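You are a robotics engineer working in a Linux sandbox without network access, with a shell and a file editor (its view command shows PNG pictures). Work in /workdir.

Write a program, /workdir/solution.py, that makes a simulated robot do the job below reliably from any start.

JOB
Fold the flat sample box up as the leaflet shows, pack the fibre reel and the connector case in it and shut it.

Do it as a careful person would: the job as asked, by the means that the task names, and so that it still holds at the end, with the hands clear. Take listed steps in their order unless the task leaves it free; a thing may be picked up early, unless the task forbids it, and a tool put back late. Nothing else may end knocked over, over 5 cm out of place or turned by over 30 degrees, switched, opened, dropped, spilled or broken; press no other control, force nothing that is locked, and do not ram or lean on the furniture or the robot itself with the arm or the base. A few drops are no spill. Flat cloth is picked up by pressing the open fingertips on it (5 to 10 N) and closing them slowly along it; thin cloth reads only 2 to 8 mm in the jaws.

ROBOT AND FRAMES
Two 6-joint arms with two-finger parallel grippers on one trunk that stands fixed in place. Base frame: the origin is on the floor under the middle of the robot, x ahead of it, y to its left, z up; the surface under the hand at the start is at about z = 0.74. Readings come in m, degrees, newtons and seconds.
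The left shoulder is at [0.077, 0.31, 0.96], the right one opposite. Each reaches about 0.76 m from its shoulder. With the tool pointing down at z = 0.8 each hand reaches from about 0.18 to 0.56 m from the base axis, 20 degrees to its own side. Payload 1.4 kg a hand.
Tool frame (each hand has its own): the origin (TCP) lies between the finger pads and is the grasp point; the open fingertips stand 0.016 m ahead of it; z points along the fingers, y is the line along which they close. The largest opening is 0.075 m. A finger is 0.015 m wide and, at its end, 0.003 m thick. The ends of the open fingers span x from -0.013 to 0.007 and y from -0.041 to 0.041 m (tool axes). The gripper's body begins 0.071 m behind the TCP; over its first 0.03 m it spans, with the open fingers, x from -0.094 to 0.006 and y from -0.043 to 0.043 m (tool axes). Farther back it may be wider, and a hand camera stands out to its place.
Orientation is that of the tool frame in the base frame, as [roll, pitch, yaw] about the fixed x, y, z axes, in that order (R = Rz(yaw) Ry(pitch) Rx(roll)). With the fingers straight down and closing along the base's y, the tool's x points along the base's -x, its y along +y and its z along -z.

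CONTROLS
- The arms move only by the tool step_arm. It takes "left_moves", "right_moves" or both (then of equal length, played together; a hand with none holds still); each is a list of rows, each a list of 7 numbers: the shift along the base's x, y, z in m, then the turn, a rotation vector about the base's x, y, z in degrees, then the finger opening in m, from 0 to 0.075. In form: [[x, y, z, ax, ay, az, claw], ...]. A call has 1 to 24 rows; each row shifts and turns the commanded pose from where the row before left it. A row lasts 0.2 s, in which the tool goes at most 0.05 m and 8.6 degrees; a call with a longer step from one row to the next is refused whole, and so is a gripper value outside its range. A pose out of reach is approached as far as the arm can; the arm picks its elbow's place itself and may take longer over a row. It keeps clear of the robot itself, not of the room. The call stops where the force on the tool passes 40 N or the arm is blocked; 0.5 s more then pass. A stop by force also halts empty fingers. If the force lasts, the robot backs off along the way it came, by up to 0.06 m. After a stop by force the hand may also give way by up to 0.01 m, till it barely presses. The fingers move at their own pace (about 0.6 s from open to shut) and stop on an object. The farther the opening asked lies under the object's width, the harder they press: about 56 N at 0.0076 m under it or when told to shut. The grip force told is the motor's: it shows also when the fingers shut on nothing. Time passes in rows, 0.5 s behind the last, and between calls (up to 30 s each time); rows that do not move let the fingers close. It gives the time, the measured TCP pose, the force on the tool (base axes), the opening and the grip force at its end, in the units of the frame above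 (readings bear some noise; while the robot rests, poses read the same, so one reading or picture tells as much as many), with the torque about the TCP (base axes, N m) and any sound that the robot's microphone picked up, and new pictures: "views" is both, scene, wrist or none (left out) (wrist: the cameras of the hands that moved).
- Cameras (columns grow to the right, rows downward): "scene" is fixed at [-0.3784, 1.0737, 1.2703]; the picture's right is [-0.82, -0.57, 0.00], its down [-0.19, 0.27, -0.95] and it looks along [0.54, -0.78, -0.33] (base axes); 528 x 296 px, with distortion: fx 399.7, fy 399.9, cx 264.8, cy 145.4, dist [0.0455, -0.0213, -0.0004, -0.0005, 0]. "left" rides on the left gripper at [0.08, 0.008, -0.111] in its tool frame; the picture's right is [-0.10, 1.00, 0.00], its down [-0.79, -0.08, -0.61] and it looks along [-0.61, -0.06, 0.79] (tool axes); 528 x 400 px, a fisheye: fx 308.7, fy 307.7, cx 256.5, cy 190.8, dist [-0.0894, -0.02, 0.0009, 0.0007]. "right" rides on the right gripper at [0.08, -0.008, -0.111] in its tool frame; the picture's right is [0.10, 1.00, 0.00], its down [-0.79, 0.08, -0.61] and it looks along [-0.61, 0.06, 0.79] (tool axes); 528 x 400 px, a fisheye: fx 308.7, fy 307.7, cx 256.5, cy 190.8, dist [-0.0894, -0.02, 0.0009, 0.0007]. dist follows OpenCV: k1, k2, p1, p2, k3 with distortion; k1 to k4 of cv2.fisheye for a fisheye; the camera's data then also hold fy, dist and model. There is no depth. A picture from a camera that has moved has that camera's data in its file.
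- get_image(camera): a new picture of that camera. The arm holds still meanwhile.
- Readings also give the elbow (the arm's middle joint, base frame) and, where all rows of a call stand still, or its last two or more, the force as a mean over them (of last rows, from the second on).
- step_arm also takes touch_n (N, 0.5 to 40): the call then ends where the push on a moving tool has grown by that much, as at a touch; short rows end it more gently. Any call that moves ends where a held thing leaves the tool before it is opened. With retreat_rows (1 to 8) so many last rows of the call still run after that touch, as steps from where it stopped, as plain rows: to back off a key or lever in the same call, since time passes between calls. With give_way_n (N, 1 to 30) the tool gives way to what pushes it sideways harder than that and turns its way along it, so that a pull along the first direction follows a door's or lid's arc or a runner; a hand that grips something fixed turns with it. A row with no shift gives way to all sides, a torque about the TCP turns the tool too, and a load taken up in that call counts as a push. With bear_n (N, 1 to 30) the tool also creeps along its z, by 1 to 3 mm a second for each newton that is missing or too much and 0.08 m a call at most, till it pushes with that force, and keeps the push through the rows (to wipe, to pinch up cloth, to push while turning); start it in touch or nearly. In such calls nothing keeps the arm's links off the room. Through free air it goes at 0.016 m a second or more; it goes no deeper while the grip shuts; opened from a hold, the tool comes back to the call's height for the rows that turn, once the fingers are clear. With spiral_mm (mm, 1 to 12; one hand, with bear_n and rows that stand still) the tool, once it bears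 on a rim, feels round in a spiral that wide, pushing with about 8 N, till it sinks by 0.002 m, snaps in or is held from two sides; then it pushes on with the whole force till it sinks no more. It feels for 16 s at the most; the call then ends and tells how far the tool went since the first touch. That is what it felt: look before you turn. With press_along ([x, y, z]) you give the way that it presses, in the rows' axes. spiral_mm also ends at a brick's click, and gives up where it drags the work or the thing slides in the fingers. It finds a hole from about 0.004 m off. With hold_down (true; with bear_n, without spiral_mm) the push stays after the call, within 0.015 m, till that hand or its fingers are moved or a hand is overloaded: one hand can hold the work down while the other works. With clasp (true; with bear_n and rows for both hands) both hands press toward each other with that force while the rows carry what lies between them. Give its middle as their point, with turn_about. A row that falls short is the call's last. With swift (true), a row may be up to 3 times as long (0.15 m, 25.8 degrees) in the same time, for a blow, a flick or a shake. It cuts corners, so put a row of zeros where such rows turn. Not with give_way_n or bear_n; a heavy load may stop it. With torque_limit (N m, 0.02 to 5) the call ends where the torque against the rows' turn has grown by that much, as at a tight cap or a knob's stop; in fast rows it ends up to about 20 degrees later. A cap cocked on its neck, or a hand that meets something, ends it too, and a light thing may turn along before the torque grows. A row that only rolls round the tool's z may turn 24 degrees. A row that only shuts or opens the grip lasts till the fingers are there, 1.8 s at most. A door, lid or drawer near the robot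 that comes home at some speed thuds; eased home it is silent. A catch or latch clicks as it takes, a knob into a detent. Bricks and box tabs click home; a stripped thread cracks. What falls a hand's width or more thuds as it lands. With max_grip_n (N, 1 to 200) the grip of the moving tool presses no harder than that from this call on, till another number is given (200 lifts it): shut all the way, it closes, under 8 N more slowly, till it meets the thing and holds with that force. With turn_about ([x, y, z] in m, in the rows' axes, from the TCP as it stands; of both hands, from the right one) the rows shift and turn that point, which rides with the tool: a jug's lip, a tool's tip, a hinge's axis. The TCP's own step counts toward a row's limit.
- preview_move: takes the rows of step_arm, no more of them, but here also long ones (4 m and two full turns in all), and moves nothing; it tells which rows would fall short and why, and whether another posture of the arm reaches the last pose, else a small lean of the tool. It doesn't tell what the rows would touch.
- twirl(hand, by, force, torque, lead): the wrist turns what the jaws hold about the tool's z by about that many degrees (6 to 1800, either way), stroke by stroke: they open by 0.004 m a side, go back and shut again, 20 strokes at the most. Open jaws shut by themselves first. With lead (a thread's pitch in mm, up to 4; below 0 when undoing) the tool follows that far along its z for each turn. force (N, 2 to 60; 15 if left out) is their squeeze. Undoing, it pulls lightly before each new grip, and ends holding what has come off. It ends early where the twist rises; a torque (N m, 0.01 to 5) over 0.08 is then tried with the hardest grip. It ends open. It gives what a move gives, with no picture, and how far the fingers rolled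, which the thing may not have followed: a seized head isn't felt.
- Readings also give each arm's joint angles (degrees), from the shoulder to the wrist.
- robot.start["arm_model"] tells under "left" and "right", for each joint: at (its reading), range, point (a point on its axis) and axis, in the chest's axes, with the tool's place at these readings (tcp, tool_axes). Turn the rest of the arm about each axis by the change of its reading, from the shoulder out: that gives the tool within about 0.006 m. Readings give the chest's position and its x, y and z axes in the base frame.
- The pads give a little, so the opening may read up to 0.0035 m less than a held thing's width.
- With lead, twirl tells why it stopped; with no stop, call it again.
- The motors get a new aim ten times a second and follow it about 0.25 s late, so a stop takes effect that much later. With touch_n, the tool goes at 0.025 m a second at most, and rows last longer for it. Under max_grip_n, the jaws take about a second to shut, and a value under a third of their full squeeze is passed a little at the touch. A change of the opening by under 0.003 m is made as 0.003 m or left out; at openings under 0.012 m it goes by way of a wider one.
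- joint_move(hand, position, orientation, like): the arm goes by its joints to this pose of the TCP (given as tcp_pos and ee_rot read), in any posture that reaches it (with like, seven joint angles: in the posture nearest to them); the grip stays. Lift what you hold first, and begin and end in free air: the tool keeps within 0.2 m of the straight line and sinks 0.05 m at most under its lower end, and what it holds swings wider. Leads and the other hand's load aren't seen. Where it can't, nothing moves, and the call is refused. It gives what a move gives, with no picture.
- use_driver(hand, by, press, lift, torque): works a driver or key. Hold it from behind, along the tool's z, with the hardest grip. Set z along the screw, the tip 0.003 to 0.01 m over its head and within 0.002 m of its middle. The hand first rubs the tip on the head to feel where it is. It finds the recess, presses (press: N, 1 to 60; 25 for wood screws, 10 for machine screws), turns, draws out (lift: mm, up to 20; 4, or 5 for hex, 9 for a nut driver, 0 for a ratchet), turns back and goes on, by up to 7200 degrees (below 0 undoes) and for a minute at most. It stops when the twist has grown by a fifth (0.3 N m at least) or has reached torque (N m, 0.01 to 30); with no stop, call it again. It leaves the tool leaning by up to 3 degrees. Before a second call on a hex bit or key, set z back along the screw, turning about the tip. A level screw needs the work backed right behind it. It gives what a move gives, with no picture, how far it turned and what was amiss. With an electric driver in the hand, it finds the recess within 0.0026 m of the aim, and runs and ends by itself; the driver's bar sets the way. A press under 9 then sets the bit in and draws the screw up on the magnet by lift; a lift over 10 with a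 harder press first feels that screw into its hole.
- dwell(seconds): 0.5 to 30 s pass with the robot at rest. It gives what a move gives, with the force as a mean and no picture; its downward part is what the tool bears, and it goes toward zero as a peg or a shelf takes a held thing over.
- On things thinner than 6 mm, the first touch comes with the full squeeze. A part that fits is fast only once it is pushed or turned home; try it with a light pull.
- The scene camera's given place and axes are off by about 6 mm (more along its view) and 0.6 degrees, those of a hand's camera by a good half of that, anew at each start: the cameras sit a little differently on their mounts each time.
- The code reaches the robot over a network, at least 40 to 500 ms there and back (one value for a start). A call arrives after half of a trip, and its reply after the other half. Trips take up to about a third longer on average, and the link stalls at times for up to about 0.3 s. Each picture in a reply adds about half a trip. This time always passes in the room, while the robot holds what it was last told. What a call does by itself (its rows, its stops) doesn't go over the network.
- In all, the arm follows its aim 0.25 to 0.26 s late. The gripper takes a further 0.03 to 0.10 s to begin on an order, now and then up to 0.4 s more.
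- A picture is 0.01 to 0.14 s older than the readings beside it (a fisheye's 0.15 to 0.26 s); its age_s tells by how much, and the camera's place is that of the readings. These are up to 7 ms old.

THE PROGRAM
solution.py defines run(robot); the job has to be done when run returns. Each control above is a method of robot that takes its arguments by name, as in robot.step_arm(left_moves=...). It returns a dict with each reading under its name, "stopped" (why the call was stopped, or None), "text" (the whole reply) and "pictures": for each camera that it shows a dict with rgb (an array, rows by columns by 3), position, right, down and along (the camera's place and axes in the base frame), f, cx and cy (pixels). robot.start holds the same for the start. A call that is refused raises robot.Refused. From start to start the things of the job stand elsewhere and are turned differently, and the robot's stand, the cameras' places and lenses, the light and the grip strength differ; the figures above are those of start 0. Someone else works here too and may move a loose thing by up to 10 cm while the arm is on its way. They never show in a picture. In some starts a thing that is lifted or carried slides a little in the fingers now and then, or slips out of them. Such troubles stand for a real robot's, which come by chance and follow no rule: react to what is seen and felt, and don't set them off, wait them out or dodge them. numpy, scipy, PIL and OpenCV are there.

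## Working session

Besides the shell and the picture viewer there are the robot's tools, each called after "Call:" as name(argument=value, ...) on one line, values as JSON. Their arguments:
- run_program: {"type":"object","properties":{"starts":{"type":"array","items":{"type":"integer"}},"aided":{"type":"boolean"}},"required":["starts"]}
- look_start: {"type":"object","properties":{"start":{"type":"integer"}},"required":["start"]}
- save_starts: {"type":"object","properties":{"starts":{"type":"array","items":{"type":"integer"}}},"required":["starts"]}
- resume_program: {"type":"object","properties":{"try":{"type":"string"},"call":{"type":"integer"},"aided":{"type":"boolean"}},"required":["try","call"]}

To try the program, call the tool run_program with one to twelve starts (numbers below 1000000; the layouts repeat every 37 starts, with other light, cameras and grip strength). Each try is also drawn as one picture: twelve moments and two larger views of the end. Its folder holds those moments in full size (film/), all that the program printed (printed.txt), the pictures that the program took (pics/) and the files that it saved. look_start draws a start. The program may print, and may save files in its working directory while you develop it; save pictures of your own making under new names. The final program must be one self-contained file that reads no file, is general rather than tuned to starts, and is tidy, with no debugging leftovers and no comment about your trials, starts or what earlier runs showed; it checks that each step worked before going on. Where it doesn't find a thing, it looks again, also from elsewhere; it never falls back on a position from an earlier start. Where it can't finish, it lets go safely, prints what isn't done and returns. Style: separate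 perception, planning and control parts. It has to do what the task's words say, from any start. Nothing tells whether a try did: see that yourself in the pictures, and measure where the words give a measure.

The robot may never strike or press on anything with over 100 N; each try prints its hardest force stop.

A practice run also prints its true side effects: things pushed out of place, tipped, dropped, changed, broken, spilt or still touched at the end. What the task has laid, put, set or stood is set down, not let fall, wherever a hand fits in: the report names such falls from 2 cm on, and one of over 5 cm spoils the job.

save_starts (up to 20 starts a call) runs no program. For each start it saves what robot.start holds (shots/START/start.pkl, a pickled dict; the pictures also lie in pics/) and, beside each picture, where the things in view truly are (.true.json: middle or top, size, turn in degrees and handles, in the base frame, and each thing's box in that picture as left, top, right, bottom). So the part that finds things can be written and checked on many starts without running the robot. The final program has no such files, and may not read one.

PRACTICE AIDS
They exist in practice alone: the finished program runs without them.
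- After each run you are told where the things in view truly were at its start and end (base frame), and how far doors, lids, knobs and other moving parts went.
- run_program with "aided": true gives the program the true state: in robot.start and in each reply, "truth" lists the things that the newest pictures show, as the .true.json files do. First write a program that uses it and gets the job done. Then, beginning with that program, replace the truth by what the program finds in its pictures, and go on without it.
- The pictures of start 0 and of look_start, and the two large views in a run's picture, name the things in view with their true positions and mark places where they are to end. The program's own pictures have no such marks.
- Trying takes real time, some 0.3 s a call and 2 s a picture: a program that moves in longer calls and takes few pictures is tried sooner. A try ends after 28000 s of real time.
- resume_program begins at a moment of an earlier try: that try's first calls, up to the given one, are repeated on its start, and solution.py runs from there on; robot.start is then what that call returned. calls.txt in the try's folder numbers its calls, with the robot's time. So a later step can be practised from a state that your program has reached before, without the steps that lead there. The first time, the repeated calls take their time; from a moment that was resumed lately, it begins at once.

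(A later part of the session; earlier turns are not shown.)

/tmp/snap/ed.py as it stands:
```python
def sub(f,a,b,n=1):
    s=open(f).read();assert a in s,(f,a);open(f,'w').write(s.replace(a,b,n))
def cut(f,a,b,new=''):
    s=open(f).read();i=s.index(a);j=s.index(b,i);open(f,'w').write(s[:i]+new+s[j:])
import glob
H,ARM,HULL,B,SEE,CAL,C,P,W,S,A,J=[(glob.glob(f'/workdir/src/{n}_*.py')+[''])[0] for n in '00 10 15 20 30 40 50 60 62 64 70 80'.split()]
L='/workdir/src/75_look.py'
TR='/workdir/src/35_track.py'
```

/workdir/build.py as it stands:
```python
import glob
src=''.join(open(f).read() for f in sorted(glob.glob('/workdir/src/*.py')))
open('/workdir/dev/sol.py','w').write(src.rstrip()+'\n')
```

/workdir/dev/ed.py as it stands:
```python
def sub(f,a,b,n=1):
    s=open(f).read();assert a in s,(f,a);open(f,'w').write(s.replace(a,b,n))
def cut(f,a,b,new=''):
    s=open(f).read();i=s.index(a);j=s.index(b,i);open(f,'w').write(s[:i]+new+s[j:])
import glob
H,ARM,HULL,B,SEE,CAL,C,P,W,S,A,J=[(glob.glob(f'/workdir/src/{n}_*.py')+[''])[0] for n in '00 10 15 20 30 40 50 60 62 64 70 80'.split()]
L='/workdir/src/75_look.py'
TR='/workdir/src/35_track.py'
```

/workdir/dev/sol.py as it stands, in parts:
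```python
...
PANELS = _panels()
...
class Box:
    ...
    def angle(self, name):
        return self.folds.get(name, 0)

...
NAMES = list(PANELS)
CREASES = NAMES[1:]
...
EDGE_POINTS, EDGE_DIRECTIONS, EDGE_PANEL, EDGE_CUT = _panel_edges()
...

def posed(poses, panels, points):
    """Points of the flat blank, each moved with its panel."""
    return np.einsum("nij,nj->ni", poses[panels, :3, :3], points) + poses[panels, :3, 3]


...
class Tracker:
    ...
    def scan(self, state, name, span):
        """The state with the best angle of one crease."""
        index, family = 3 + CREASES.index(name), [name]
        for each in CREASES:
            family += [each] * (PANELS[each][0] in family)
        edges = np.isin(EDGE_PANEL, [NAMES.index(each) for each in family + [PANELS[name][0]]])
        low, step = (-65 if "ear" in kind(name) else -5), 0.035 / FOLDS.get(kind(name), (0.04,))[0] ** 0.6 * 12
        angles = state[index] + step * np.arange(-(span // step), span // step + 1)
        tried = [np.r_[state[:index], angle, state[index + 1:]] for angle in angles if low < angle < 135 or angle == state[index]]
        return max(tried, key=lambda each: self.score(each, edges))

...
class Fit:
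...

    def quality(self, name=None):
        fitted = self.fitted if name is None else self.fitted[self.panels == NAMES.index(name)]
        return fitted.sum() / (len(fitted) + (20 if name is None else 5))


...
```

Call:
run_program(starts=[0,2,3,5,9,10,14,21], aided=true)

```text
start 0: the program ran to its end; ended at 210 s after 82 calls; force stops 0; side effects: none; picture: runs/087_start0/film.png
truly, at the start (base frame, m): flat sample box middle [0.424, 0.156, 0.741], turned 4.0 degrees; fibre reel middle [0.319, -0.264, 0.753], turned 81.0 degrees; flat sample box inside top [0.424, 0.157, 0.743], turned 4.0 degrees; connector case middle [0.451, -0.255, 0.752], turned -10.0 degrees; flat sample box lid flap middle [0.403, 0.435, 0.741], turned to 0.0 degrees (shut 90.0, open 0.0); flat sample box left lid wing middle [0.312, 0.342, 0.741], turned to 0.0 degrees (shut 90.0, open 0.0); flat sample box lid middle [0.41, 0.346, 0.741], turned to 0.0 degrees (shut 90.0, open 0.0); flat sample box right lid wing middle [0.508, 0.356, 0.741], turned to 0.0 degrees (shut 90.0, open 0.0); flat sample box inner wall middle [0.435, 0.008, 0.741], turned to 0.0 degrees (shut 90.0, open 0.0); flat sample box left front ear middle [0.324, 0.048, 0.741], turned to -0.0 degrees (shut 90.0, open 0.0); flat sample box wall top middle [0.433, 0.033, 0.741], turned to -0.0 degrees (shut 90.0, open 0.0); flat sample box back wall middle [0.417, 0.254, 0.741], turned to -0.0 degrees (shut 90.0, open 0.0); flat sample box left back ear middle [0.309, 0.245, 0.741], turned to 0.0 degrees (shut 90.0, open 0.0); flat sample box front wall middle [0.431, 0.058, 0.741], turned to -0.0 degrees (shut 90.0, open 0.0); flat sample box right back ear middle [0.524, 0.261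, 0.741], turned to 0.0 degrees (shut 90.0, open 0.0); leaflet middle [0.651, -0.016, 0.873], turned -94.0 degrees
truly, at the end (base frame, m): flat sample box middle [0.401, -0.159, 0.742], turned 0.0 degrees; fibre reel middle [0.286, -0.434, 0.753], turned 81.0 degrees; flat sample box inside top [0.401, -0.157, 0.743], turned 0.0 degrees; connector case middle [0.391, -0.437, 0.752], turned -89.0 degrees; flat sample box lid flap middle [0.402, 0.12, 0.763], turned to 1.4 degrees (shut 90.0, open 0.0); flat sample box lid middle [0.402, 0.032, 0.751], turned to 7.6 degrees (shut 90.0, open 0.0); flat sample box left lid wing middle [0.303, 0.035, 0.751], turned to 0.0 degrees (shut 90.0, open 0.0); flat sample box back wall middle [0.401, -0.06, 0.742], turned to -0.0 degrees (shut 90.0, open 0.0); flat sample box left back ear middle [0.293, -0.061, 0.742], turned to 0.0 degrees (shut 90.0, open 0.0); flat sample box right back ear middle [0.509, -0.061, 0.742], turned to 0.0 degrees (shut 90.0, open 0.0); flat sample box right lid wing middle [0.5, 0.035, 0.751], turned to 0.0 degrees (shut 90.0, open 0.0); flat sample box left side middle [0.293, -0.158, 0.742], turned to 0.0 degrees (shut 90.0, open 0.0); flat sample box right side middle [0.509, -0.159, 0.742], turned to 0.0 degrees (shut 90.0, open 0.0); flat sample box front wall middle [0.401, -0.257, 0.742], turned to 0.0 degrees (shut 90.0, open 0.0); flat sample box wall top middle [0.401, -0.282, 0.742], turned to -0.0 degrees (shut 90.0, open 0.0); leaflet middle [0.651, -0.016, 0.873], turned -94.0 degrees
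truly, parts that move: flat sample box lid flap turns from 90 (shut) to 0 (open) degrees: 0 at the start, 0 to 2.4 on the way, 1.4 at the end; flat sample box left lid wing turns from 90 (shut) to 0 (open) degrees: 0 at the start, 0 to 0 on the way, 0 at the end; flat sample box lid turns from 90 (shut) to 0 (open) degrees: 0 at the start, 0 to 25.9 on the way, 7.6 at the end; flat sample box right lid wing turns from 90 (shut) to 0 (open) degrees: 0 at the start, 0 to 0 on the way, 0 at the end; flat sample box inner wall turns from 90 (shut) to 0 (open) degrees: 0 at the start, 0 to 0 on the way, -0 at the end; flat sample box left front ear turns from 90 (shut) to 0 (open) degrees: -0 at the start, -0 to -0 on the way, 0 at the end; flat sample box wall top turns from 90 (shut) to 0 (open) degrees: -0 at the start, -0 to -0 on the way, -0 at the end; flat sample box back wall turns from 90 (shut) to 0 (open) degrees: -0 at the start, -0 to -0 on the way, -0 at the end
1:55 "inner") > 160)
                   ~~~~~~~~~~^~~~~~~~~~~~~~~~~~~~~~~~~~~~~~~~~~~~~~~~~~~~~~~
TypeError: can't multiply sequence by non-int of type 'numpy.bool'
 bad 0 real 292 cpu 11

[82] end lid=8 flap=1 [ 0.401 -0.159] -0.1 tilt 0

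start 2: the program ran to its end; ended at 187 s after 73 calls; force stops 0; side effects: none; picture: runs/087_start2/film.png
truly, at the start (base frame, m): flat sample box middle [0.377, 0.114, 0.741], turned -11.0 degrees; fibre reel middle [0.32, -0.181, 0.753], turned 161.0 degrees; flat sample box inside top [0.378, 0.116, 0.743], turned -11.0 degrees; connector case middle [0.568, -0.262, 0.752], turned -88.0 degrees; flat sample box left side middle [0.271, 0.134, 0.741], turned to 0.0 degrees (shut 90.0, open 0.0); flat sample box left back ear middle [0.29, 0.23, 0.741], turned to 0.0 degrees (shut 90.0, open 0.0); flat sample box back wall middle [0.396, 0.211, 0.741], turned to -0.0 degrees (shut 90.0, open 0.0); flat sample box left front ear middle [0.252, 0.036, 0.741], turned to -0.0 degrees (shut 90.0, open 0.0); flat sample box front wall middle [0.359, 0.017, 0.741], turned to -0.0 degrees (shut 90.0, open 0.0); flat sample box wall top middle [0.354, -0.007, 0.741], turned to -0.0 degrees (shut 90.0, open 0.0); flat sample box left lid wing middle [0.317, 0.323, 0.741], turned to 0.0 degrees (shut 90.0, open 0.0); flat sample box lid middle [0.413, 0.302, 0.741], turned to 0.0 degrees (shut 90.0, open 0.0); flat sample box inner wall middle [0.349, -0.031, 0.741], turned to 0.0 degrees (shut 90.0, open 0.0); flat sample box right side middle [0.483, 0.094, 0.741], turned to 0.0 degrees (shut 90.0, open 0.0); flat sample box right back ear middle [0.502, 0.19, 0.741], turned to 0.0 degrees (shut 90.0, open 0.0); flat sample box right front ear middle [0.464, -0.005, 0.741], turned to -0.0 degrees (shut 90.0, open 0.0)
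truly, at the end (base frame, m): flat sample box middle [0.377, 0.114, 0.742], turned -11.0 degrees; fibre reel middle [0.299, -0.433, 0.753], turned 162.0 degrees; flat sample box inside top [0.378, 0.116, 0.743], turned -11.0 degrees; connector case middle [0.404, -0.431, 0.752], turned -89.0 degrees; flat sample box back wall middle [0.396, 0.211, 0.742], turned to -0.0 degrees (shut 90.0, open 0.0); flat sample box left back ear middle [0.29, 0.23, 0.742], turned to 0.0 degrees (shut 90.0, open 0.0); flat sample box lid middle [0.413, 0.301, 0.75], turned to 7.2 degrees (shut 90.0, open 0.0); flat sample box left lid wing middle [0.317, 0.323, 0.751], turned to 0.0 degrees (shut 90.0, open 0.0); flat sample box left side middle [0.271, 0.134, 0.742], turned to 0.0 degrees (shut 90.0, open 0.0); flat sample box right back ear middle [0.502, 0.189, 0.742], turned to 0.0 degrees (shut 90.0, open 0.0); flat sample box lid flap middle [0.43, 0.387, 0.762], turned to 1.4 degrees (shut 90.0, open 0.0); flat sample box right lid wing middle [0.51, 0.285, 0.751], turned to 0.0 degrees (shut 90.0, open 0.0); flat sample box right side middle [0.483, 0.094, 0.742], turned to -0.0 degrees (shut 90.0, open 0.0); flat sample box front wall middle [0.359, 0.018, 0.742], turned to -0.0 degrees (shut 90.0, open 0.0); flat sample box left front ear middle [0.252, 0.036, 0.742], turned to -0.0 degrees (shut 90.0, open 0.0); flat sample box wall top middle [0.354, -0.007, 0.742], turned to -0.0 degrees (shut 90.0, open 0.0)
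truly, parts that move: flat sample box left side turns from 90 (shut) to 0 (open) degrees: 0 at the start, 0 to 0 on the way, 0 at the end; flat sample box left back ear turns from 90 (shut) to 0 (open) degrees: 0 at the start, 0 to 0 on the way, 0 at the end; flat sample box back wall turns from 90 (shut) to 0 (open) degrees: -0 at the start, -0 to -0 on the way, -0 at the end; flat sample box left front ear turns from 90 (shut) to 0 (open) degrees: -0 at the start, -0 to -0 on the way, -0 at the end; flat sample box front wall turns from 90 (shut) to 0 (open) degrees: -0 at the start, -0 to -0 on the way, -0 at the end; flat sample box wall top turns from 90 (shut) to 0 (open) degrees: -0 at the start, -0 to -0 on the way, -0 at the end; flat sample box left lid wing turns from 90 (shut) to 0 (open) degrees: 0 at the start, 0 to 0 on the way, 0 at the end; flat sample box lid turns from 90 (shut) to 0 (open) degrees: 0 at the start, 0 to 25.2 on the way, 7.2 at the end
1:56 "inner") > 160)
                   ~~~~~~~~~~^~~~~~~~~~~~~~~~~~~~~~~~~~~~~~~~~~~~~~~~~~~~~~~
TypeError: can't multiply sequence by non-int of type 'numpy.bool'
 bad 0 real 235 cpu 9

[73] end lid=7 flap=1 [0.377 0.114] -10.9 tilt 0

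start 3: the program ran to its end; ended at 176 s after 71 calls; force stops 0; side effects: none; picture: runs/087_start3/film.png
truly, at the start (base frame, m): flat sample box middle [0.349, 0.071, 0.741], turned 168.0 degrees; fibre reel middle [0.336, -0.325, 0.753], turned -23.0 degrees; flat sample box inside top [0.349, 0.069, 0.743], turned 168.0 degrees; connector case middle [0.425, -0.292, 0.752], turned -67.0 degrees; flat sample box right side middle [0.243, 0.093, 0.741], turned to 0.0 degrees (shut 90.0, open 0.0); flat sample box right back ear middle [0.224, -0.003, 0.741], turned to 0.0 degrees (shut 90.0, open 0.0); flat sample box back wall middle [0.329, -0.025, 0.741], turned to -0.0 degrees (shut 90.0, open 0.0); flat sample box right lid wing middle [0.213, -0.099, 0.741], turned to 0.0 degrees (shut 90.0, open 0.0); flat sample box right front ear middle [0.264, 0.191, 0.741], turned to -0.0 degrees (shut 90.0, open 0.0); flat sample box lid middle [0.31, -0.116, 0.741], turned to 0.0 degrees (shut 90.0, open 0.0); flat sample box front wall middle [0.369, 0.167, 0.741], turned to -0.0 degrees (shut 90.0, open 0.0); flat sample box wall top middle [0.374, 0.191, 0.741], turned to -0.0 degrees (shut 90.0, open 0.0); flat sample box left side middle [0.455, 0.049, 0.741], turned to 0.0 degrees (shut 90.0, open 0.0); flat sample box left back ear middle [0.435, -0.047, 0.741], turned to 0.0 degrees (shut 90.0, open 0.0); flat sample box inner wall middle [0.379, 0.215, 0.741], turned to 0.0 degrees (shut 90.0, open 0.0); flat sample box left lid wing middle [0.406, -0.139, 0.741], turned to 0.0 degrees (shut 90.0, open 0.0)
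truly, at the end (base frame, m): flat sample box middle [0.349, 0.071, 0.742], turned 168.0 degrees; fibre reel middle [0.272, -0.43, 0.753], turned -23.0 degrees; flat sample box inside top [0.349, 0.069, 0.743], turned 168.0 degrees; connector case middle [0.375, -0.458, 0.752], turned -90.0 degrees; flat sample box back wall middle [0.329, -0.025, 0.742], turned to -0.0 degrees (shut 90.0, open 0.0); flat sample box left back ear middle [0.435, -0.047, 0.742], turned to 0.0 degrees (shut 90.0, open 0.0); flat sample box lid middle [0.31, -0.116, 0.751], turned to 7.4 degrees (shut 90.0, open 0.0); flat sample box left lid wing middle [0.406, -0.139, 0.751], turned to 0.0 degrees (shut 90.0, open 0.0); flat sample box left side middle [0.455, 0.048, 0.742], turned to 0.0 degrees (shut 90.0, open 0.0); flat sample box right back ear middle [0.224, -0.003, 0.742], turned to 0.0 degrees (shut 90.0, open 0.0); flat sample box right lid wing middle [0.213, -0.098, 0.751], turned to 0.0 degrees (shut 90.0, open 0.0); flat sample box right side middle [0.243, 0.093, 0.742], turned to -0.0 degrees (shut 90.0, open 0.0); flat sample box lid flap middle [0.292, -0.202, 0.762], turned to 1.4 degrees (shut 90.0, open 0.0); flat sample box front wall middle [0.369, 0.167, 0.742], turned to -0.0 degrees (shut 90.0, open 0.0); flat sample box left front ear middle [0.475, 0.147, 0.742], turned to -0.0 degrees (shut 90.0, open 0.0); flat sample box wall top middle [0.374, 0.191, 0.742], turned to -0.0 degrees (shut 90.0, open 0.0)
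truly, parts that move: flat sample box right side turns from 90 (shut) to 0 (open) degrees: 0 at the start, 0 to 0 on the way, -0 at the end; flat sample box right back ear turns from 90 (shut) to 0 (open) degrees: 0 at the start, 0 to 0 on the way, 0 at the end; flat sample box back wall turns from 90 (shut) to 0 (open) degrees: -0 at the start, -0 to -0 on the way, -0 at the end; flat sample box right lid wing turns from 90 (shut) to 0 (open) degrees: 0 at the start, 0 to 0 on the way, 0 at the end; flat sample box right front ear turns from 90 (shut) to 0 (open) degrees: -0 at the start, -0 to -0 on the way, -0 at the end; flat sample box lid turns from 90 (shut) to 0 (open) degrees: 0 at the start, 0 to 25.7 on the way, 7.4 at the end; flat sample box front wall turns from 90 (shut) to 0 (open) degrees: -0 at the start, -0 to -0 on the way, -0 at the end; flat sample box wall top turns from 90 (shut) to 0 (open) degrees: -0 at the start, -0 to -0 on the way, -0 at the end
1:54 "inner") > 160)
                   ~~~~~~~~~~^~~~~~~~~~~~~~~~~~~~~~~~~~~~~~~~~~~~~~~~~~~~~~~
TypeError: can't multiply sequence by non-int of type 'numpy.bool'
 bad 0 real 214 cpu 10

[71] end lid=7 flap=1 [0.349 0.071] 168.0 tilt 0

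start 5: the program ran to its end; ended at 203 s after 77 calls; force stops 0; side effects: none; picture: runs/087_start5/film.png
truly, at the start (base frame, m): flat sample box middle [0.509, 0.138, 0.741], turned 16.0 degrees; fibre reel middle [0.385, -0.124, 0.753], turned 158.0 degrees; flat sample box inside top [0.509, 0.14, 0.743], turned 16.0 degrees; connector case middle [0.48, -0.218, 0.752], turned -79.0 degrees; flat sample box left back ear middle [0.379, 0.203, 0.741], turned to 0.0 degrees (shut 90.0, open 0.0); flat sample box left side middle [0.405, 0.109, 0.741], turned to 0.0 degrees (shut 90.0, open 0.0); flat sample box left lid wing middle [0.362, 0.298, 0.741], turned to 0.0 degrees (shut 90.0, open 0.0); flat sample box back wall middle [0.483, 0.233, 0.741], turned to -0.0 degrees (shut 90.0, open 0.0); flat sample box lid middle [0.458, 0.322, 0.741], turned to 0.0 degrees (shut 90.0, open 0.0); flat sample box left front ear middle [0.432, 0.012, 0.741], turned to -0.0 degrees (shut 90.0, open 0.0); flat sample box front wall middle [0.536, 0.043, 0.741], turned to -0.0 degrees (shut 90.0, open 0.0); flat sample box lid flap middle [0.434, 0.407, 0.741], turned to 0.0 degrees (shut 90.0, open 0.0); flat sample box right back ear middle [0.587, 0.261, 0.741], turned to 0.0 degrees (shut 90.0, open 0.0); flat sample box wall top middle [0.542, 0.019, 0.741], turned to -0.0 degrees (shut 90.0, open 0.0); flat sample box right lid wing middle [0.552, 0.351, 0.741], turned to 0.0 degrees (shut 90.0, open 0.0); flat sample box right side middle [0.613, 0.167, 0.741], turned to 0.0 degrees (shut 90.0, open 0.0)
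truly, at the end (base frame, m): flat sample box middle [0.513, 0.14, 0.742], turned 15.0 degrees; fibre reel middle [0.375, -0.434, 0.753], turned 158.0 degrees; flat sample box inside top [0.513, 0.142, 0.743], turned 15.0 degrees; connector case middle [0.478, -0.435, 0.752], turned -91.0 degrees; flat sample box back wall middle [0.487, 0.235, 0.742], turned to -0.0 degrees (shut 90.0, open 0.0); flat sample box left back ear middle [0.383, 0.206, 0.742], turned to 0.0 degrees (shut 90.0, open 0.0); flat sample box lid middle [0.463, 0.324, 0.751], turned to 7.3 degrees (shut 90.0, open 0.0); flat sample box left lid wing middle [0.367, 0.301, 0.751], turned to 0.0 degrees (shut 90.0, open 0.0); flat sample box left side middle [0.409, 0.111, 0.742], turned to 0.0 degrees (shut 90.0, open 0.0); flat sample box right back ear middle [0.592, 0.262, 0.742], turned to 0.0 degrees (shut 90.0, open 0.0); flat sample box right lid wing middle [0.557, 0.352, 0.751], turned to 0.0 degrees (shut 90.0, open 0.0); flat sample box lid flap middle [0.44, 0.408, 0.762], turned to 1.4 degrees (shut 90.0, open 0.0); flat sample box right side middle [0.618, 0.168, 0.742], turned to 0.0 degrees (shut 90.0, open 0.0); flat sample box front wall middle [0.539, 0.045, 0.742], turned to -0.0 degrees (shut 90.0, open 0.0); flat sample box left front ear middle [0.435, 0.015, 0.742], turned to -0.0 degrees (shut 90.0, open 0.0); flat sample box wall top middle [0.546, 0.021, 0.742], turned to -0.0 degrees (shut 90.0, open 0.0)
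truly, parts that move: flat sample box left back ear turns from 90 (shut) to 0 (open) degrees: 0 at the start, 0 to 0 on the way, 0 at the end; flat sample box left side turns from 90 (shut) to 0 (open) degrees: 0 at the start, 0 to 0 on the way, 0 at the end; flat sample box left lid wing turns from 90 (shut) to 0 (open) degrees: 0 at the start, 0 to 0 on the way, 0 at the end; flat sample box back wall turns from 90 (shut) to 0 (open) degrees: -0 at the start, -0 to -0 on the way, -0 at the end; flat sample box lid turns from 90 (shut) to 0 (open) degrees: 0 at the start, 0 to 24.8 on the way, 7.3 at the end; flat sample box left front ear turns from 90 (shut) to 0 (open) degrees: -0 at the start, -0 to -0 on the way, -0 at the end; flat sample box front wall turns from 90 (shut) to 0 (open) degrees: -0 at the start, -0 to -0 on the way, -0 at the end; flat sample box lid flap turns from 90 (shut) to 0 (open) degrees: 0 at the start, 0 to 2.5 on the way, 1.4 at the end
1:58 "inner") > 160)
                   ~~~~~~~~~~^~~~~~~~~~~~~~~~~~~~~~~~~~~~~~~~~~~~~~~~~~~~~~~
TypeError: can't multiply sequence by non-int of type 'numpy.bool'
 bad 0 real 250 cpu 11

[77] end lid=7 flap=1 [0.513 0.14 ] 15.2 tilt 0

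start 9: the program ran to its end; ended at 179 s after 75 calls; force stops 0; side effects: none; picture: runs/087_start9/film.png
truly, at the start (base frame, m): flat sample box middle [0.511, 0.176, 0.741], turned 168.0 degrees; fibre reel middle [0.597, -0.164, 0.753], turned -137.0 degrees; flat sample box inside top [0.511, 0.174, 0.743], turned 168.0 degrees; connector case middle [0.399, -0.227, 0.752], turned -126.0 degrees; flat sample box right side middle [0.405, 0.198, 0.741], turned to 0.0 degrees (shut 90.0, open 0.0); flat sample box right back ear middle [0.385, 0.103, 0.741], turned to 0.0 degrees (shut 90.0, open 0.0); flat sample box right front ear middle [0.426, 0.296, 0.741], turned to -0.0 degrees (shut 90.0, open 0.0); flat sample box back wall middle [0.491, 0.08, 0.741], turned to -0.0 degrees (shut 90.0, open 0.0); flat sample box right lid wing middle [0.375, 0.006, 0.741], turned to 0.0 degrees (shut 90.0, open 0.0); flat sample box front wall middle [0.531, 0.272, 0.741], turned to -0.0 degrees (shut 90.0, open 0.0); flat sample box wall top middle [0.537, 0.297, 0.741], turned to -0.0 degrees (shut 90.0, open 0.0); flat sample box inner wall middle [0.542, 0.32, 0.741], turned to 0.0 degrees (shut 90.0, open 0.0); flat sample box lid middle [0.472, -0.011, 0.741], turned to 0.0 degrees (shut 90.0, open 0.0); flat sample box left side middle [0.617, 0.154, 0.741], turned to 0.0 degrees (shut 90.0, open 0.0); flat sample box left back ear middle [0.597, 0.058, 0.741], turned to 0.0 degrees (shut 90.0, open 0.0); flat sample box left front ear middle [0.638, 0.252, 0.741], turned to -0.0 degrees (shut 90.0, open 0.0)
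truly, at the end (base frame, m): flat sample box middle [0.511, 0.176, 0.742], turned 168.0 degrees; fibre reel middle [0.324, -0.439, 0.753], turned -96.0 degrees; flat sample box inside top [0.511, 0.174, 0.743], turned 168.0 degrees; connector case middle [0.435, -0.431, 0.752], turned -180.0 degrees; flat sample box lid flap middle [0.454, -0.097, 0.761], turned to 1.4 degrees (shut 90.0, open 0.0); flat sample box lid middle [0.472, -0.011, 0.75], turned to 6.9 degrees (shut 90.0, open 0.0); flat sample box right lid wing middle [0.375, 0.007, 0.75], turned to 0.0 degrees (shut 90.0, open 0.0); flat sample box back wall middle [0.491, 0.08, 0.742], turned to -0.0 degrees (shut 90.0, open 0.0); flat sample box right back ear middle [0.385, 0.103, 0.742], turned to 0.0 degrees (shut 90.0, open 0.0); flat sample box left lid wing middle [0.567, -0.034, 0.75], turned to 0.0 degrees (shut 90.0, open 0.0); flat sample box left back ear middle [0.597, 0.058, 0.742], turned to 0.0 degrees (shut 90.0, open 0.0); flat sample box right side middle [0.405, 0.198, 0.742], turned to 0.0 degrees (shut 90.0, open 0.0); flat sample box left side middle [0.617, 0.154, 0.742], turned to -0.0 degrees (shut 90.0, open 0.0); flat sample box front wall middle [0.531, 0.272, 0.742], turned to -0.0 degrees (shut 90.0, open 0.0); flat sample box right front ear middle [0.426, 0.296, 0.742], turned to -0.0 degrees (shut 90.0, open 0.0); flat sample box wall top middle [0.537, 0.296, 0.742], turned to -0.0 degrees (shut 90.0, open 0.0)
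truly, parts that move: flat sample box right side turns from 90 (shut) to 0 (open) degrees: 0 at the start, 0 to 0 on the way, 0 at the end; flat sample box right back ear turns from 90 (shut) to 0 (open) degrees: 0 at the start, 0 to 0 on the way, 0 at the end; flat sample box right front ear turns from 90 (shut) to 0 (open) degrees: -0 at the start, -0 to -0 on the way, -0 at the end; flat sample box back wall turns from 90 (shut) to 0 (open) degrees: -0 at the start, -0 to -0 on the way, -0 at the end; flat sample box right lid wing turns from 90 (shut) to 0 (open) degrees: 0 at the start, 0 to 0 on the way, 0 at the end; flat sample box front wall turns from 90 (shut) to 0 (open) degrees: -0 at the start, -0 to -0 on the way, -0 at the end; flat sample box wall top turns from 90 (shut) to 0 (open) degrees: -0 at the start, -0 to -0 on the way, -0 at the end; flat sample box inner wall turns from 90 (shut) to 0 (open) degrees: 0 at the start, 0 to 0 on the way, 0 at the end
1:58 "inner") > 160)
                   ~~~~~~~~~~^~~~~~~~~~~~~~~~~~~~~~~~~~~~~~~~~~~~~~~~~~~~~~~
TypeError: can't multiply sequence by non-int of type 'numpy.bool'
 bad 0 real 234 cpu 10

[75] end lid=7 flap=1 [0.511 0.176] 167.9 tilt 0

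start 10: the program ran to its end; ended at 186 s after 77 calls; force stops 0; side effects: none; picture: runs/087_start10/film.png
truly, at the start (base frame, m): flat sample box middle [0.508, 0.273, 0.741], turned 142.0 degrees; fibre reel middle [0.474, -0.055, 0.753], turned -37.0 degrees; flat sample box inside top [0.507, 0.272, 0.743], turned 142.0 degrees; connector case middle [0.487, -0.185, 0.752], turned 50.0 degrees; flat sample box right back ear middle [0.363, 0.262, 0.741], turned to 0.0 degrees (shut 90.0, open 0.0); flat sample box right side middle [0.422, 0.339, 0.741], turned to 0.0 degrees (shut 90.0, open 0.0); flat sample box right lid wing middle [0.312, 0.179, 0.741], turned to 0.0 degrees (shut 90.0, open 0.0); flat sample box back wall middle [0.448, 0.195, 0.741], turned to -0.0 degrees (shut 90.0, open 0.0); flat sample box lid middle [0.391, 0.122, 0.741], turned to -0.0 degrees (shut 90.0, open 0.0); flat sample box right front ear middle [0.484, 0.418, 0.741], turned to -0.0 degrees (shut 90.0, open 0.0); flat sample box lid flap middle [0.337, 0.051, 0.741], turned to 0.0 degrees (shut 90.0, open 0.0); flat sample box front wall middle [0.568, 0.351, 0.741], turned to -0.0 degrees (shut 90.0, open 0.0); flat sample box left back ear middle [0.534, 0.13, 0.741], turned to 0.0 degrees (shut 90.0, open 0.0); flat sample box left lid wing middle [0.467, 0.059, 0.741], turned to 0.0 degrees (shut 90.0, open 0.0); flat sample box wall top middle [0.583, 0.37, 0.741], turned to -0.0 degrees (shut 90.0, open 0.0); flat sample box left side middle [0.594, 0.207, 0.741], turned to 0.0 degrees (shut 90.0, open 0.0)
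truly, at the end (base frame, m): flat sample box middle [0.508, 0.272, 0.742], turned 142.0 degrees; fibre reel middle [0.381, -0.428, 0.753], turned -37.0 degrees; flat sample box inside top [0.507, 0.271, 0.743], turned 142.0 degrees; connector case middle [0.488, -0.426, 0.752], turned -1.0 degrees; flat sample box lid flap middle [0.338, 0.052, 0.762], turned to 1.4 degrees (shut 90.0, open 0.0); flat sample box lid middle [0.391, 0.122, 0.75], turned to 7.1 degrees (shut 90.0, open 0.0); flat sample box left lid wing middle [0.467, 0.059, 0.751], turned to 0.0 degrees (shut 90.0, open 0.0); flat sample box right lid wing middle [0.312, 0.179, 0.751], turned to 0.0 degrees (shut 90.0, open 0.0); flat sample box back wall middle [0.448, 0.195, 0.742], turned to -0.0 degrees (shut 90.0, open 0.0); flat sample box right back ear middle [0.363, 0.261, 0.742], turned to 0.0 degrees (shut 90.0, open 0.0); flat sample box left back ear middle [0.534, 0.129, 0.742], turned to 0.0 degrees (shut 90.0, open 0.0); flat sample box right side middle [0.422, 0.339, 0.742], turned to -0.0 degrees (shut 90.0, open 0.0); flat sample box left side middle [0.594, 0.206, 0.742], turned to 0.0 degrees (shut 90.0, open 0.0); flat sample box front wall middle [0.568, 0.35, 0.742], turned to -0.0 degrees (shut 90.0, open 0.0); flat sample box right front ear middle [0.484, 0.418, 0.742], turned to 0.0 degrees (shut 90.0, open 0.0); flat sample box wall top middle [0.583, 0.37, 0.742], turned to -0.0 degrees (shut 90.0, open 0.0)
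truly, parts that move: flat sample box right back ear turns from 90 (shut) to 0 (open) degrees: 0 at the start, 0 to 0 on the way, 0 at the end; flat sample box right side turns from 90 (shut) to 0 (open) degrees: 0 at the start, 0 to 0 on the way, -0 at the end; flat sample box right lid wing turns from 90 (shut) to 0 (open) degrees: 0 at the start, 0 to 0 on the way, 0 at the end; flat sample box back wall turns from 90 (shut) to 0 (open) degrees: -0 at the start, -0 to -0 on the way, -0 at the end; flat sample box lid turns from 90 (shut) to 0 (open) degrees: -0 at the start, -0 to 24.2 on the way, 7.1 at the end; flat sample box right front ear turns from 90 (shut) to 0 (open) degrees: -0 at the start, -0 to -0 on the way, 0 at the end; flat sample box lid flap turns from 90 (shut) to 0 (open) degrees: 0 at the start, 0 to 2.6 on the way, 1.4 at the end; flat sample box front wall turns from 90 (shut) to 0 (open) degrees: -0 at the start, -0 to -0 on the way, -0 at the end
1:59 "inner") > 160)
                   ~~~~~~~~~~^~~~~~~~~~~~~~~~~~~~~~~~~~~~~~~~~~~~~~~~~~~~~~~
TypeError: can't multiply sequence by non-int of type 'numpy.bool'
 bad 0 real 242 cpu 10

[77] end lid=7 flap=1 [0.508 0.272] 142.3 tilt 0

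start 14: the program ran to its end; ended at 215 s after 80 calls; force stops 0; side effects: none; picture: runs/087_start14/film.png
truly, at the start (base frame, m): flat sample box middle [0.501, 0.236, 0.741], turned -156.0 degrees; fibre reel middle [0.53, -0.122, 0.753], turned -45.0 degrees; flat sample box inside top [0.502, 0.235, 0.743], turned -156.0 degrees; connector case middle [0.71, -0.162, 0.752], turned -61.0 degrees; flat sample box inner wall middle [0.441, 0.371, 0.741], turned to 0.0 degrees (shut 90.0, open 0.0); flat sample box wall top middle [0.451, 0.348, 0.741], turned to -0.0 degrees (shut 90.0, open 0.0); flat sample box right front ear middle [0.362, 0.283, 0.741], turned to -0.0 degrees (shut 90.0, open 0.0); flat sample box front wall middle [0.461, 0.326, 0.741], turned to -0.0 degrees (shut 90.0, open 0.0); flat sample box left front ear middle [0.559, 0.372, 0.741], turned to -0.0 degrees (shut 90.0, open 0.0); flat sample box right side middle [0.403, 0.192, 0.741], turned to 0.0 degrees (shut 90.0, open 0.0); flat sample box left side middle [0.6, 0.28, 0.741], turned to 0.0 degrees (shut 90.0, open 0.0)
truly, at the end (base frame, m): flat sample box middle [0.478, 0.217, 0.742], turned -176.0 degrees; fibre reel middle [0.377, -0.437, 0.753], turned -44.0 degrees; flat sample box inside top [0.478, 0.216, 0.743], turned -176.0 degrees; connector case middle [0.483, -0.436, 0.752], turned -90.0 degrees; flat sample box right lid wing middle [0.394, 0.016, 0.742], turned to -0.2 degrees (shut 90.0, open 0.0); flat sample box right back ear middle [0.378, 0.112, 0.742], turned to 0.0 degrees (shut 90.0, open 0.0); flat sample box right side middle [0.37, 0.209, 0.742], turned to 0.0 degrees (shut 90.0, open 0.0); flat sample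 box lid middle [0.492, 0.026, 0.742], turned to -0.0 degrees (shut 90.0, open 0.0); flat sample box lid flap middle [0.499, -0.062, 0.742], turned to 0.0 degrees (shut 90.0, open 0.0); flat sample box back wall middle [0.485, 0.119, 0.742], turned to 0.0 degrees (shut 90.0, open 0.0); flat sample box front wall middle [0.471, 0.315, 0.742], turned to 0.0 degrees (shut 90.0, open 0.0); flat sample box right front ear middle [0.363, 0.309, 0.742], turned to 0.0 degrees (shut 90.0, open 0.0); flat sample box wall top middle [0.469, 0.34, 0.742], turned to 0.0 degrees (shut 90.0, open 0.0); flat sample box left side middle [0.586, 0.225, 0.742], turned to 0.0 degrees (shut 90.0, open 0.0); flat sample box inner wall middle [0.467, 0.364, 0.742], turned to -0.0 degrees (shut 90.0, open 0.0); flat sample box left back ear middle [0.593, 0.128, 0.742], turned to 0.0 degrees (shut 90.0, open 0.0)
truly, parts that move: flat sample box inner wall turns from 90 (shut) to 0 (open) degrees: 0 at the start, 0 to 0 on the way, -0 at the end; flat sample box wall top turns from 90 (shut) to 0 (open) degrees: -0 at the start, -0 to -0 on the way, 0 at the end; flat sample box right front ear turns from 90 (shut) to 0 (open) degrees: -0 at the start, -0 to -0 on the way, 0 at the end; flat sample box front wall turns from 90 (shut) to 0 (open) degrees: -0 at the start, -0 to -0 on the way, 0 at the end; flat sample box left front ear turns from 90 (shut) to 0 (open) degrees: -0 at the start, -0 to -0 on the way, 0 at the end; flat sample box right side turns from 90 (shut) to 0 (open) degrees: 0 at the start, 0 to 0 on the way, 0 at the end; flat sample box left side turns from 90 (shut) to 0 (open) degrees: 0 at the start, 0 to 0 on the way, 0 at the end; flat sample box back wall turns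 from 90 (shut) to 0 (open) degrees: -0 at the start, -0 to -0 on the way, 0 at the end
1:68 "inner") > 160)
                   ~~~~~~~~~~^~~~~~~~~~~~~~~~~~~~~~~~~~~~~~~~~~~~~~~~~~~~~~~
TypeError: can't multiply sequence by non-int of type 'numpy.bool'
 bad 0 real 261 cpu 10

[80] end [0.478 0.217] -175.9 tilt 0

start 21: the program ran to its end; ended at 210 s after 85 calls; force stops 0; side effects: none; picture: runs/087_start21/film.png
truly, at the start (base frame, m): flat sample box middle [0.508, 0.228, 0.741], turned 23.0 degrees; fibre reel middle [0.623, 0.01, 0.753], turned 109.0 degrees; flat sample box inside top [0.507, 0.229, 0.743], turned 23.0 degrees; connector case middle [0.522, -0.222, 0.752], turned -76.0 degrees; flat sample box lid flap middle [0.4, 0.486, 0.741], turned to 0.0 degrees (shut 90.0, open 0.0); flat sample box left lid wing middle [0.343, 0.369, 0.741], turned to 0.0 degrees (shut 90.0, open 0.0); flat sample box lid middle [0.434, 0.404, 0.741], turned to 0.0 degrees (shut 90.0, open 0.0); flat sample box left back ear middle [0.371, 0.276, 0.741], turned to 0.0 degrees (shut 90.0, open 0.0); flat sample box right lid wing middle [0.524, 0.445, 0.741], turned to 0.0 degrees (shut 90.0, open 0.0); flat sample box back wall middle [0.47, 0.319, 0.741], turned to -0.0 degrees (shut 90.0, open 0.0); flat sample box left side middle [0.408, 0.186, 0.741], turned to 0.0 degrees (shut 90.0, open 0.0); flat sample box right back ear middle [0.57, 0.36, 0.741], turned to 0.0 degrees (shut 90.0, open 0.0)
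truly, at the end (base frame, m): flat sample box middle [0.52, -0.001, 0.742], turned 22.0 degrees; fibre reel middle [0.388, -0.434, 0.753], turned 108.0 degrees; flat sample box inside top [0.52, 0.001, 0.743], turned 22.0 degrees; connector case middle [0.492, -0.438, 0.752], turned -92.0 degrees; flat sample box back wall middle [0.483, 0.09, 0.742], turned to -0.0 degrees (shut 90.0, open 0.0); flat sample box left back ear middle [0.384, 0.049, 0.742], turned to 0.0 degrees (shut 90.0, open 0.0); flat sample box lid middle [0.448, 0.176, 0.751], turned to 7.4 degrees (shut 90.0, open 0.0); flat sample box left lid wing middle [0.356, 0.141, 0.751], turned to 0.0 degrees (shut 90.0, open 0.0); flat sample box left side middle [0.42, -0.042, 0.742], turned to 0.0 degrees (shut 90.0, open 0.0); flat sample box right back ear middle [0.583, 0.13, 0.742], turned to 0.0 degrees (shut 90.0, open 0.0); flat sample box right lid wing middle [0.538, 0.215, 0.751], turned to 0.0 degrees (shut 90.0, open 0.0); flat sample box lid flap middle [0.415, 0.257, 0.763], turned to 1.4 degrees (shut 90.0, open 0.0); flat sample box right side middle [0.621, 0.04, 0.742], turned to 0.0 degrees (shut 90.0, open 0.0); flat sample box front wall middle [0.557, -0.092, 0.742], turned to 0.0 degrees (shut 90.0, open 0.0); flat sample box left front ear middle [0.458, -0.134, 0.742], turned to 0.0 degrees (shut 90.0, open 0.0); flat sample box wall top middle [0.567, -0.115, 0.742], turned to -0.0 degrees (shut 90.0, open 0.0)
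truly, parts that move: flat sample box lid flap turns from 90 (shut) to 0 (open) degrees: 0 at the start, 0 to 2.5 on the way, 1.4 at the end; flat sample box left lid wing turns from 90 (shut) to 0 (open) degrees: 0 at the start, 0 to 0 on the way, 0 at the end; flat sample box lid turns from 90 (shut) to 0 (open) degrees: 0 at the start, 0 to 25.3 on the way, 7.4 at the end; flat sample box left back ear turns from 90 (shut) to 0 (open) degrees: 0 at the start, 0 to 0 on the way, 0 at the end; flat sample box right lid wing turns from 90 (shut) to 0 (open) degrees: 0 at the start, 0 to 0 on the way, 0 at the end; flat sample box back wall turns from 90 (shut) to 0 (open) degrees: -0 at the start, -0 to -0 on the way, -0 at the end; flat sample box left side turns from 90 (shut) to 0 (open) degrees: 0 at the start, 0 to 0 on the way, 0 at the end; flat sample box right back ear turns from 90 (shut) to 0 (open) degrees: 0 at the start, 0 to 0 on the way, 0 at the end
1:59 "inner") > 160)
                   ~~~~~~~~~~^~~~~~~~~~~~~~~~~~~~~~~~~~~~~~~~~~~~~~~~~~~~~~~
TypeError: can't multiply sequence by non-int of type 'numpy.bool'
 bad 0 real 271 cpu 11

[85] end lid=7 flap=1 [ 0.52  -0.001] 22.2 tilt 0
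```

```bash
cd /workdir; python3 - <<'EOF'
import sys;sys.path.insert(0,'dev')
from ed import *
sub(B,"return self.folds.get(name, 0)","return float(self.folds.get(name, 0))")
EOF
python3 build.py; cat /tmp/paper.txt; sed -n '/== 2/,$p' runs/087_start0/full.txt | cut -c1-300 | head -12; grep -h -A2 "^fit" runs/087_*/full.txt | grep -E "^fit|^\[" | cut -c1-100 | paste - - | cut -c1-150
```

```text
1: 0.43,0.07,-3 e0.21 L0.64,0.14 | 3:m 4:m 5:m 6:m 7:m 8:m 9:m 10:m 11:m 13:m | 415c 890s cpu68 
0: 0.42,0.16,4 e0.26 L0.60,-0.03 | 2:m 3:m 4:m 5:m 6:m 7:m 8:m 9:m 10:m 11:m 13:m 14:-2 | 421c 916s cpu73 
2: 0.38,0.11,-11 e0.25 L0.59,0.15 | 3:m 4:m 5:m 6:m 7:m 8:m 9:m 10:m 11:m 13:m | 415c 887s cpu70 
3: 0.35,0.07,168 e0.17 L0.57,-0.03 | 3:m 4:m 5:m 6:m 7:m 8:m 9:m 10:m 11:m 12:m 13:m 14:m 15:m | 436c 958s cpu106 
5: 0.51,0.14,16 e0.31 L0.74,0.20 | 4:m 5:m 6:m 7:m 8:m 10:m 11:m 13:m | 403c 843s cpu67 
4: 0.47,0.18,-160 e0.32 L0.76,0.05 | 2:m 3:m 4:m 5:m 6:m 8:m 10:m 11:m 13:m 14:mm 15:m | 429c 955s cpu133 arms4:-7 
7: 0.38,0.24,13 e0.20 L0.55,0.24 | 2:m 3:m FAIL 4 the hands cannot get at the side | 89c 206s cpu19 
== 2 loosening the lid

position 10 Slide:['l']->[ 0.39 -0.18],4 | 
fit 78 None None | 
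[64] [ 0.398 -0.157] -0 err -0,-3,0.3 
plan lid 18 Prise:l(-90,-1,0)@[ 0.36 -0.04] Hold:r@[ 0.36 -0.06]z[-0.1  0.2] None | 
land [-7.4 -0.4] [-1.8  0.4] | 7,7,-1=7 | 17,17,-1=17 | 26,26,-2=26 | 
fit 89 42 2 | 
fit 85 59 2 | 
[82] lid=8 [ 0.397 -0.157] -0 err -1,1,-0.2 Traceback (most recent call last):
  File "/workdir/dev/sol.py", line 2842, in position
    worth, move = self.tactics.place_for(self.box, steps, focus)
fit 78 None None | 	[64] [ 0.398 -0.157] -0 err -0,-3,0.3 
fit 89 42 2 | 	fit 85 59 2 | 
[82] lid=8 [ 0.397 -0.157] -0 err -1,1,-0.2 Traceback (most recent call last):	fit 82 42 2 | 
fit 86 56 2 | 	[77] lid=7 [0.494 0.268] 142 err 0,0,-0.0 Traceback (most recent call last):
fit 87 None None | 	[80] [0.482 0.219] -176 err -1,1,-0.3 Traceback (most recent call last):
fit 80 53 2 | 	[73] lid=7 [0.362 0.111] -11 err 1,-2,0.0 Traceback (most recent call last):
fit 83 None None | 	[67] [0.52  0.003] 23 err 0,-4,0.8 
fit 87 25 2 | 	fit 87 37 2 | 
[85] lid=7 [0.52  0.003] 23 err 1,1,0.2 Traceback (most recent call last):	fit 86 42 2 | 
fit 86 53 2 | 	[71] lid=7 [0.362 0.069] 168 err -1,0,0.3 Traceback (most recent call last):
fit 85 42 2 | 	fit 86 55 2 | 
[77] lid=7 [0.503 0.138] 15 err -0,-0,0.1 Traceback (most recent call last):	fit 85 40 2 | 
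fit 86 68 2 | 	[75] lid=7 [0.514 0.176] 168 err 0,-0,0.1 Traceback (most recent call last):
```

```bash
cd /workdir; python3 - <<'EOF'
import sys;sys.path.insert(0,'dev')
from ed import *
sub(TR,'''        index, family = 3 + CREASES.index(name), [name]
        for each in CREASES:
            family += [each] * (PANELS[each][0] in family)
        edges = np.isin(EDGE_PANEL, [NAMES.index(each) for each in family + [PANELS[name][0]]])
''','''        index = 3 + CREASES.index(name)
        edges = np.isin(EDGE_PANEL, family(name) + [NAMES.index(PANELS[name][0])])
''')
sub(TR,"def posed(",'''def family(name):
    """The numbers of a panel and of all that hang on it."""
    return [NAMES.index(name)] + [number for child in CREASES if PANELS[child][0] == name for number in family(child)]


def posed(''')
sub(TR,'''    def quality(self, name=None):
        fitted = self.fitted if name is None else self.fitted[self.panels == NAMES.index(name)]
        return fitted.sum() / (len(fitted) + (20 if name is None else 5))''','''    def quality(self, name="floor"):
        fitted = self.fitted[np.isin(self.panels, family(name))]
        return fitted.sum() / (len(fitted) + 8)''')
EOF
python3 build.py
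```

```text
(no output)
```

Call:
run_program(starts=[2,9], aided=true)

```text
start 2: the program ran to its end; ended at 1736 s after 689 calls; force stops 0; side effects: none; picture: runs/088_start2/film.png
truly, at the start (base frame, m): flat sample box middle [0.377, 0.114, 0.741], turned -11.0 degrees; fibre reel middle [0.32, -0.181, 0.753], turned 161.0 degrees; flat sample box inside top [0.378, 0.116, 0.743], turned -11.0 degrees; connector case middle [0.568, -0.262, 0.752], turned -88.0 degrees; flat sample box left side middle [0.271, 0.134, 0.741], turned to 0.0 degrees (shut 90.0, open 0.0); flat sample box left back ear middle [0.29, 0.23, 0.741], turned to 0.0 degrees (shut 90.0, open 0.0); flat sample box back wall middle [0.396, 0.211, 0.741], turned to -0.0 degrees (shut 90.0, open 0.0); flat sample box left front ear middle [0.252, 0.036, 0.741], turned to -0.0 degrees (shut 90.0, open 0.0); flat sample box front wall middle [0.359, 0.017, 0.741], turned to -0.0 degrees (shut 90.0, open 0.0); flat sample box wall top middle [0.354, -0.007, 0.741], turned to -0.0 degrees (shut 90.0, open 0.0); flat sample box left lid wing middle [0.317, 0.323, 0.741], turned to 0.0 degrees (shut 90.0, open 0.0); flat sample box lid middle [0.413, 0.302, 0.741], turned to 0.0 degrees (shut 90.0, open 0.0); flat sample box inner wall middle [0.349, -0.031, 0.741], turned to 0.0 degrees (shut 90.0, open 0.0); flat sample box right side middle [0.483, 0.094, 0.741], turned to 0.0 degrees (shut 90.0, open 0.0); flat sample box right back ear middle [0.502, 0.19, 0.741], turned to 0.0 degrees (shut 90.0, open 0.0); flat sample box right front ear middle [0.464, -0.005, 0.741], turned to -0.0 degrees (shut 90.0, open 0.0)
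truly, at the end (base frame, m): flat sample box middle [0.396, -0.017, 0.741], turned 0.0 degrees; fibre reel middle [0.395, -0.043, 0.756], turned -47.0 degrees; flat sample box inside top [0.395, -0.016, 0.743], turned 0.0 degrees; connector case middle [0.398, 0.009, 0.755], turned -8.0 degrees; flat sample box wall top middle [0.396, -0.091, 0.785], turned to 77.1 degrees (shut 90.0, open 0.0); flat sample box front wall middle [0.396, -0.094, 0.763], turned to 89.5 degrees (shut 90.0, open 0.0); flat sample box inner wall middle [0.396, -0.087, 0.765], turned to 101.7 degrees (shut 90.0, open 0.0); flat sample box lid flap middle [0.395, 0.069, 0.905], turned to 53.9 degrees (shut 90.0, open 0.0); flat sample box right side middle [0.483, -0.017, 0.763], turned to 88.2 degrees (shut 90.0, open 0.0); flat sample box left side middle [0.308, -0.018, 0.763], turned to 88.2 degrees (shut 90.0, open 0.0); flat sample box lid middle [0.395, 0.092, 0.826], turned to 79.1 degrees (shut 90.0, open 0.0); flat sample box left lid wing middle [0.315, 0.075, 0.827], turned to 97.7 degrees (shut 90.0, open 0.0); flat sample box right lid wing middle [0.474, 0.077, 0.827], turned to 98.2 degrees (shut 90.0, open 0.0); flat sample box right back ear middle [0.458, 0.051, 0.764], turned to 103.5 degrees (shut 90.0, open 0.0); flat sample box left back ear middle [0.331, 0.05, 0.764], turned to 103.5 degrees (shut 90.0, open 0.0); flat sample box back wall middle [0.395, 0.08, 0.748], turned to 17.4 degrees (shut 90.0, open 0.0)
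truly, parts that move: flat sample box left side turns from 90 (shut) to 0 (open) degrees: 0 at the start, 0 to 156.5 on the way, 88.2 at the end; flat sample box left back ear turns from 90 (shut) to 0 (open) degrees: 0 at the start, -61.9 to 172 on the way, 103.5 at the end; flat sample box back wall turns from 90 (shut) to 0 (open) degrees: -0 at the start, -2 to 35.3 on the way, 17.4 at the end; flat sample box left front ear turns from 90 (shut) to 0 (open) degrees: -0 at the start, -61.9 to 156.8 on the way, 89.5 at the end; flat sample box front wall turns from 90 (shut) to 0 (open) degrees: -0 at the start, -0 to 90.6 on the way, 89.5 at the end; flat sample box wall top turns from 90 (shut) to 0 (open) degrees: -0 at the start, -0.2 to 97.4 on the way, 77.1 at the end; flat sample box left lid wing turns from 90 (shut) to 0 (open) degrees: 0 at the start, 0 to 172 on the way, 97.7 at the end; flat sample box lid turns from 90 (shut) to 0 (open) degrees: 0 at the start, 0 to 129.6 on the way, 79.1 at the end
/workdir/dev/sol.py:831: RuntimeWarning: divide by zero encountered in divide
  return (np.where(cut, fits, np.maximum(fits, 0)) * np.minimum(1, 1.7 / crowd)).sum()
15:689 bad 1 real 2076 cpu 110

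[689] end fr=90 rim=77 in=102 bk=17 lid=79 flap=54 sL=88 feL=90 beL=104 wL=98 sR=88 feR=90 beR=104 wR=98 [ 0.396 -0.017] 0.5 tilt 0

start 9: the program ran to its end; ended at 1379 s after 573 calls; force stops 1, the hardest at 40 N; side effects: sample box on the floor; picture: runs/088_start9/film.png
truly, at the start (base frame, m): flat sample box middle [0.511, 0.176, 0.741], turned 168.0 degrees; fibre reel middle [0.597, -0.164, 0.753], turned -137.0 degrees; flat sample box inside top [0.511, 0.174, 0.743], turned 168.0 degrees; connector case middle [0.399, -0.227, 0.752], turned -126.0 degrees; flat sample box right side middle [0.405, 0.198, 0.741], turned to 0.0 degrees (shut 90.0, open 0.0); flat sample box right back ear middle [0.385, 0.103, 0.741], turned to 0.0 degrees (shut 90.0, open 0.0); flat sample box right front ear middle [0.426, 0.296, 0.741], turned to -0.0 degrees (shut 90.0, open 0.0); flat sample box back wall middle [0.491, 0.08, 0.741], turned to -0.0 degrees (shut 90.0, open 0.0); flat sample box right lid wing middle [0.375, 0.006, 0.741], turned to 0.0 degrees (shut 90.0, open 0.0); flat sample box front wall middle [0.531, 0.272, 0.741], turned to -0.0 degrees (shut 90.0, open 0.0); flat sample box wall top middle [0.537, 0.297, 0.741], turned to -0.0 degrees (shut 90.0, open 0.0); flat sample box inner wall middle [0.542, 0.32, 0.741], turned to 0.0 degrees (shut 90.0, open 0.0); flat sample box lid middle [0.472, -0.011, 0.741], turned to 0.0 degrees (shut 90.0, open 0.0); flat sample box left side middle [0.617, 0.154, 0.741], turned to 0.0 degrees (shut 90.0, open 0.0); flat sample box left back ear middle [0.597, 0.058, 0.741], turned to 0.0 degrees (shut 90.0, open 0.0); flat sample box left front ear middle [0.638, 0.252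, 0.741], turned to -0.0 degrees (shut 90.0, open 0.0)
truly, at the end (base frame, m): flat sample box middle [0.139, 0.442, 0.002], turned -100.0 degrees; fibre reel middle [0.327, -0.435, 0.753], turned -94.0 degrees; flat sample box inside top [0.14, 0.441, 0.003], turned -100.0 degrees; connector case middle [0.434, -0.432, 0.752], turned 179.0 degrees; leaflet middle [0.785, -0.021, 0.873], turned -98.0 degrees
truly, parts that move: flat sample box right side turns from 90 (shut) to 0 (open) degrees: 0 at the start, 0 to 148.1 on the way, 91.8 at the end; flat sample box right back ear turns from 90 (shut) to 0 (open) degrees: 0 at the start, -33.1 to 170.2 on the way, 94.1 at the end; flat sample box right front ear turns from 90 (shut) to 0 (open) degrees: -0 at the start, -33.1 to 169.3 on the way, 89.6 at the end; flat sample box back wall turns from 90 (shut) to 0 (open) degrees: -0 at the start, -2.4 to 0.9 on the way, -0.1 at the end; flat sample box right lid wing turns from 90 (shut) to 0 (open) degrees: 0 at the start, 0 to 172 on the way, 97 at the end; flat sample box front wall turns from 90 (shut) to 0 (open) degrees: -0 at the start, -0 to 91.1 on the way, 89.4 at the end; flat sample box wall top turns from 90 (shut) to 0 (open) degrees: -0 at the start, -0 to 97 on the way, 80.3 at the end; flat sample box inner wall turns from 90 (shut) to 0 (open) degrees: 0 at the start, 0 to 109.1 on the way, 98.6 at the end
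12:558 t call last):
  File "/workdir/dev/sol.py", line 2811, in observe
    raise Trouble("the box is not to be made out")
sol.Trouble: the box is not to be made out
 bad 4 real 1574 cpu 115

[573] end fr=89 rim=80 in=99 lid=21 flap=66 sL=89 feL=90 beL=91 wL=97 sR=92 feR=90 beR=94 wR=97 [0.139 0.442] 0.0 tilt 0
```

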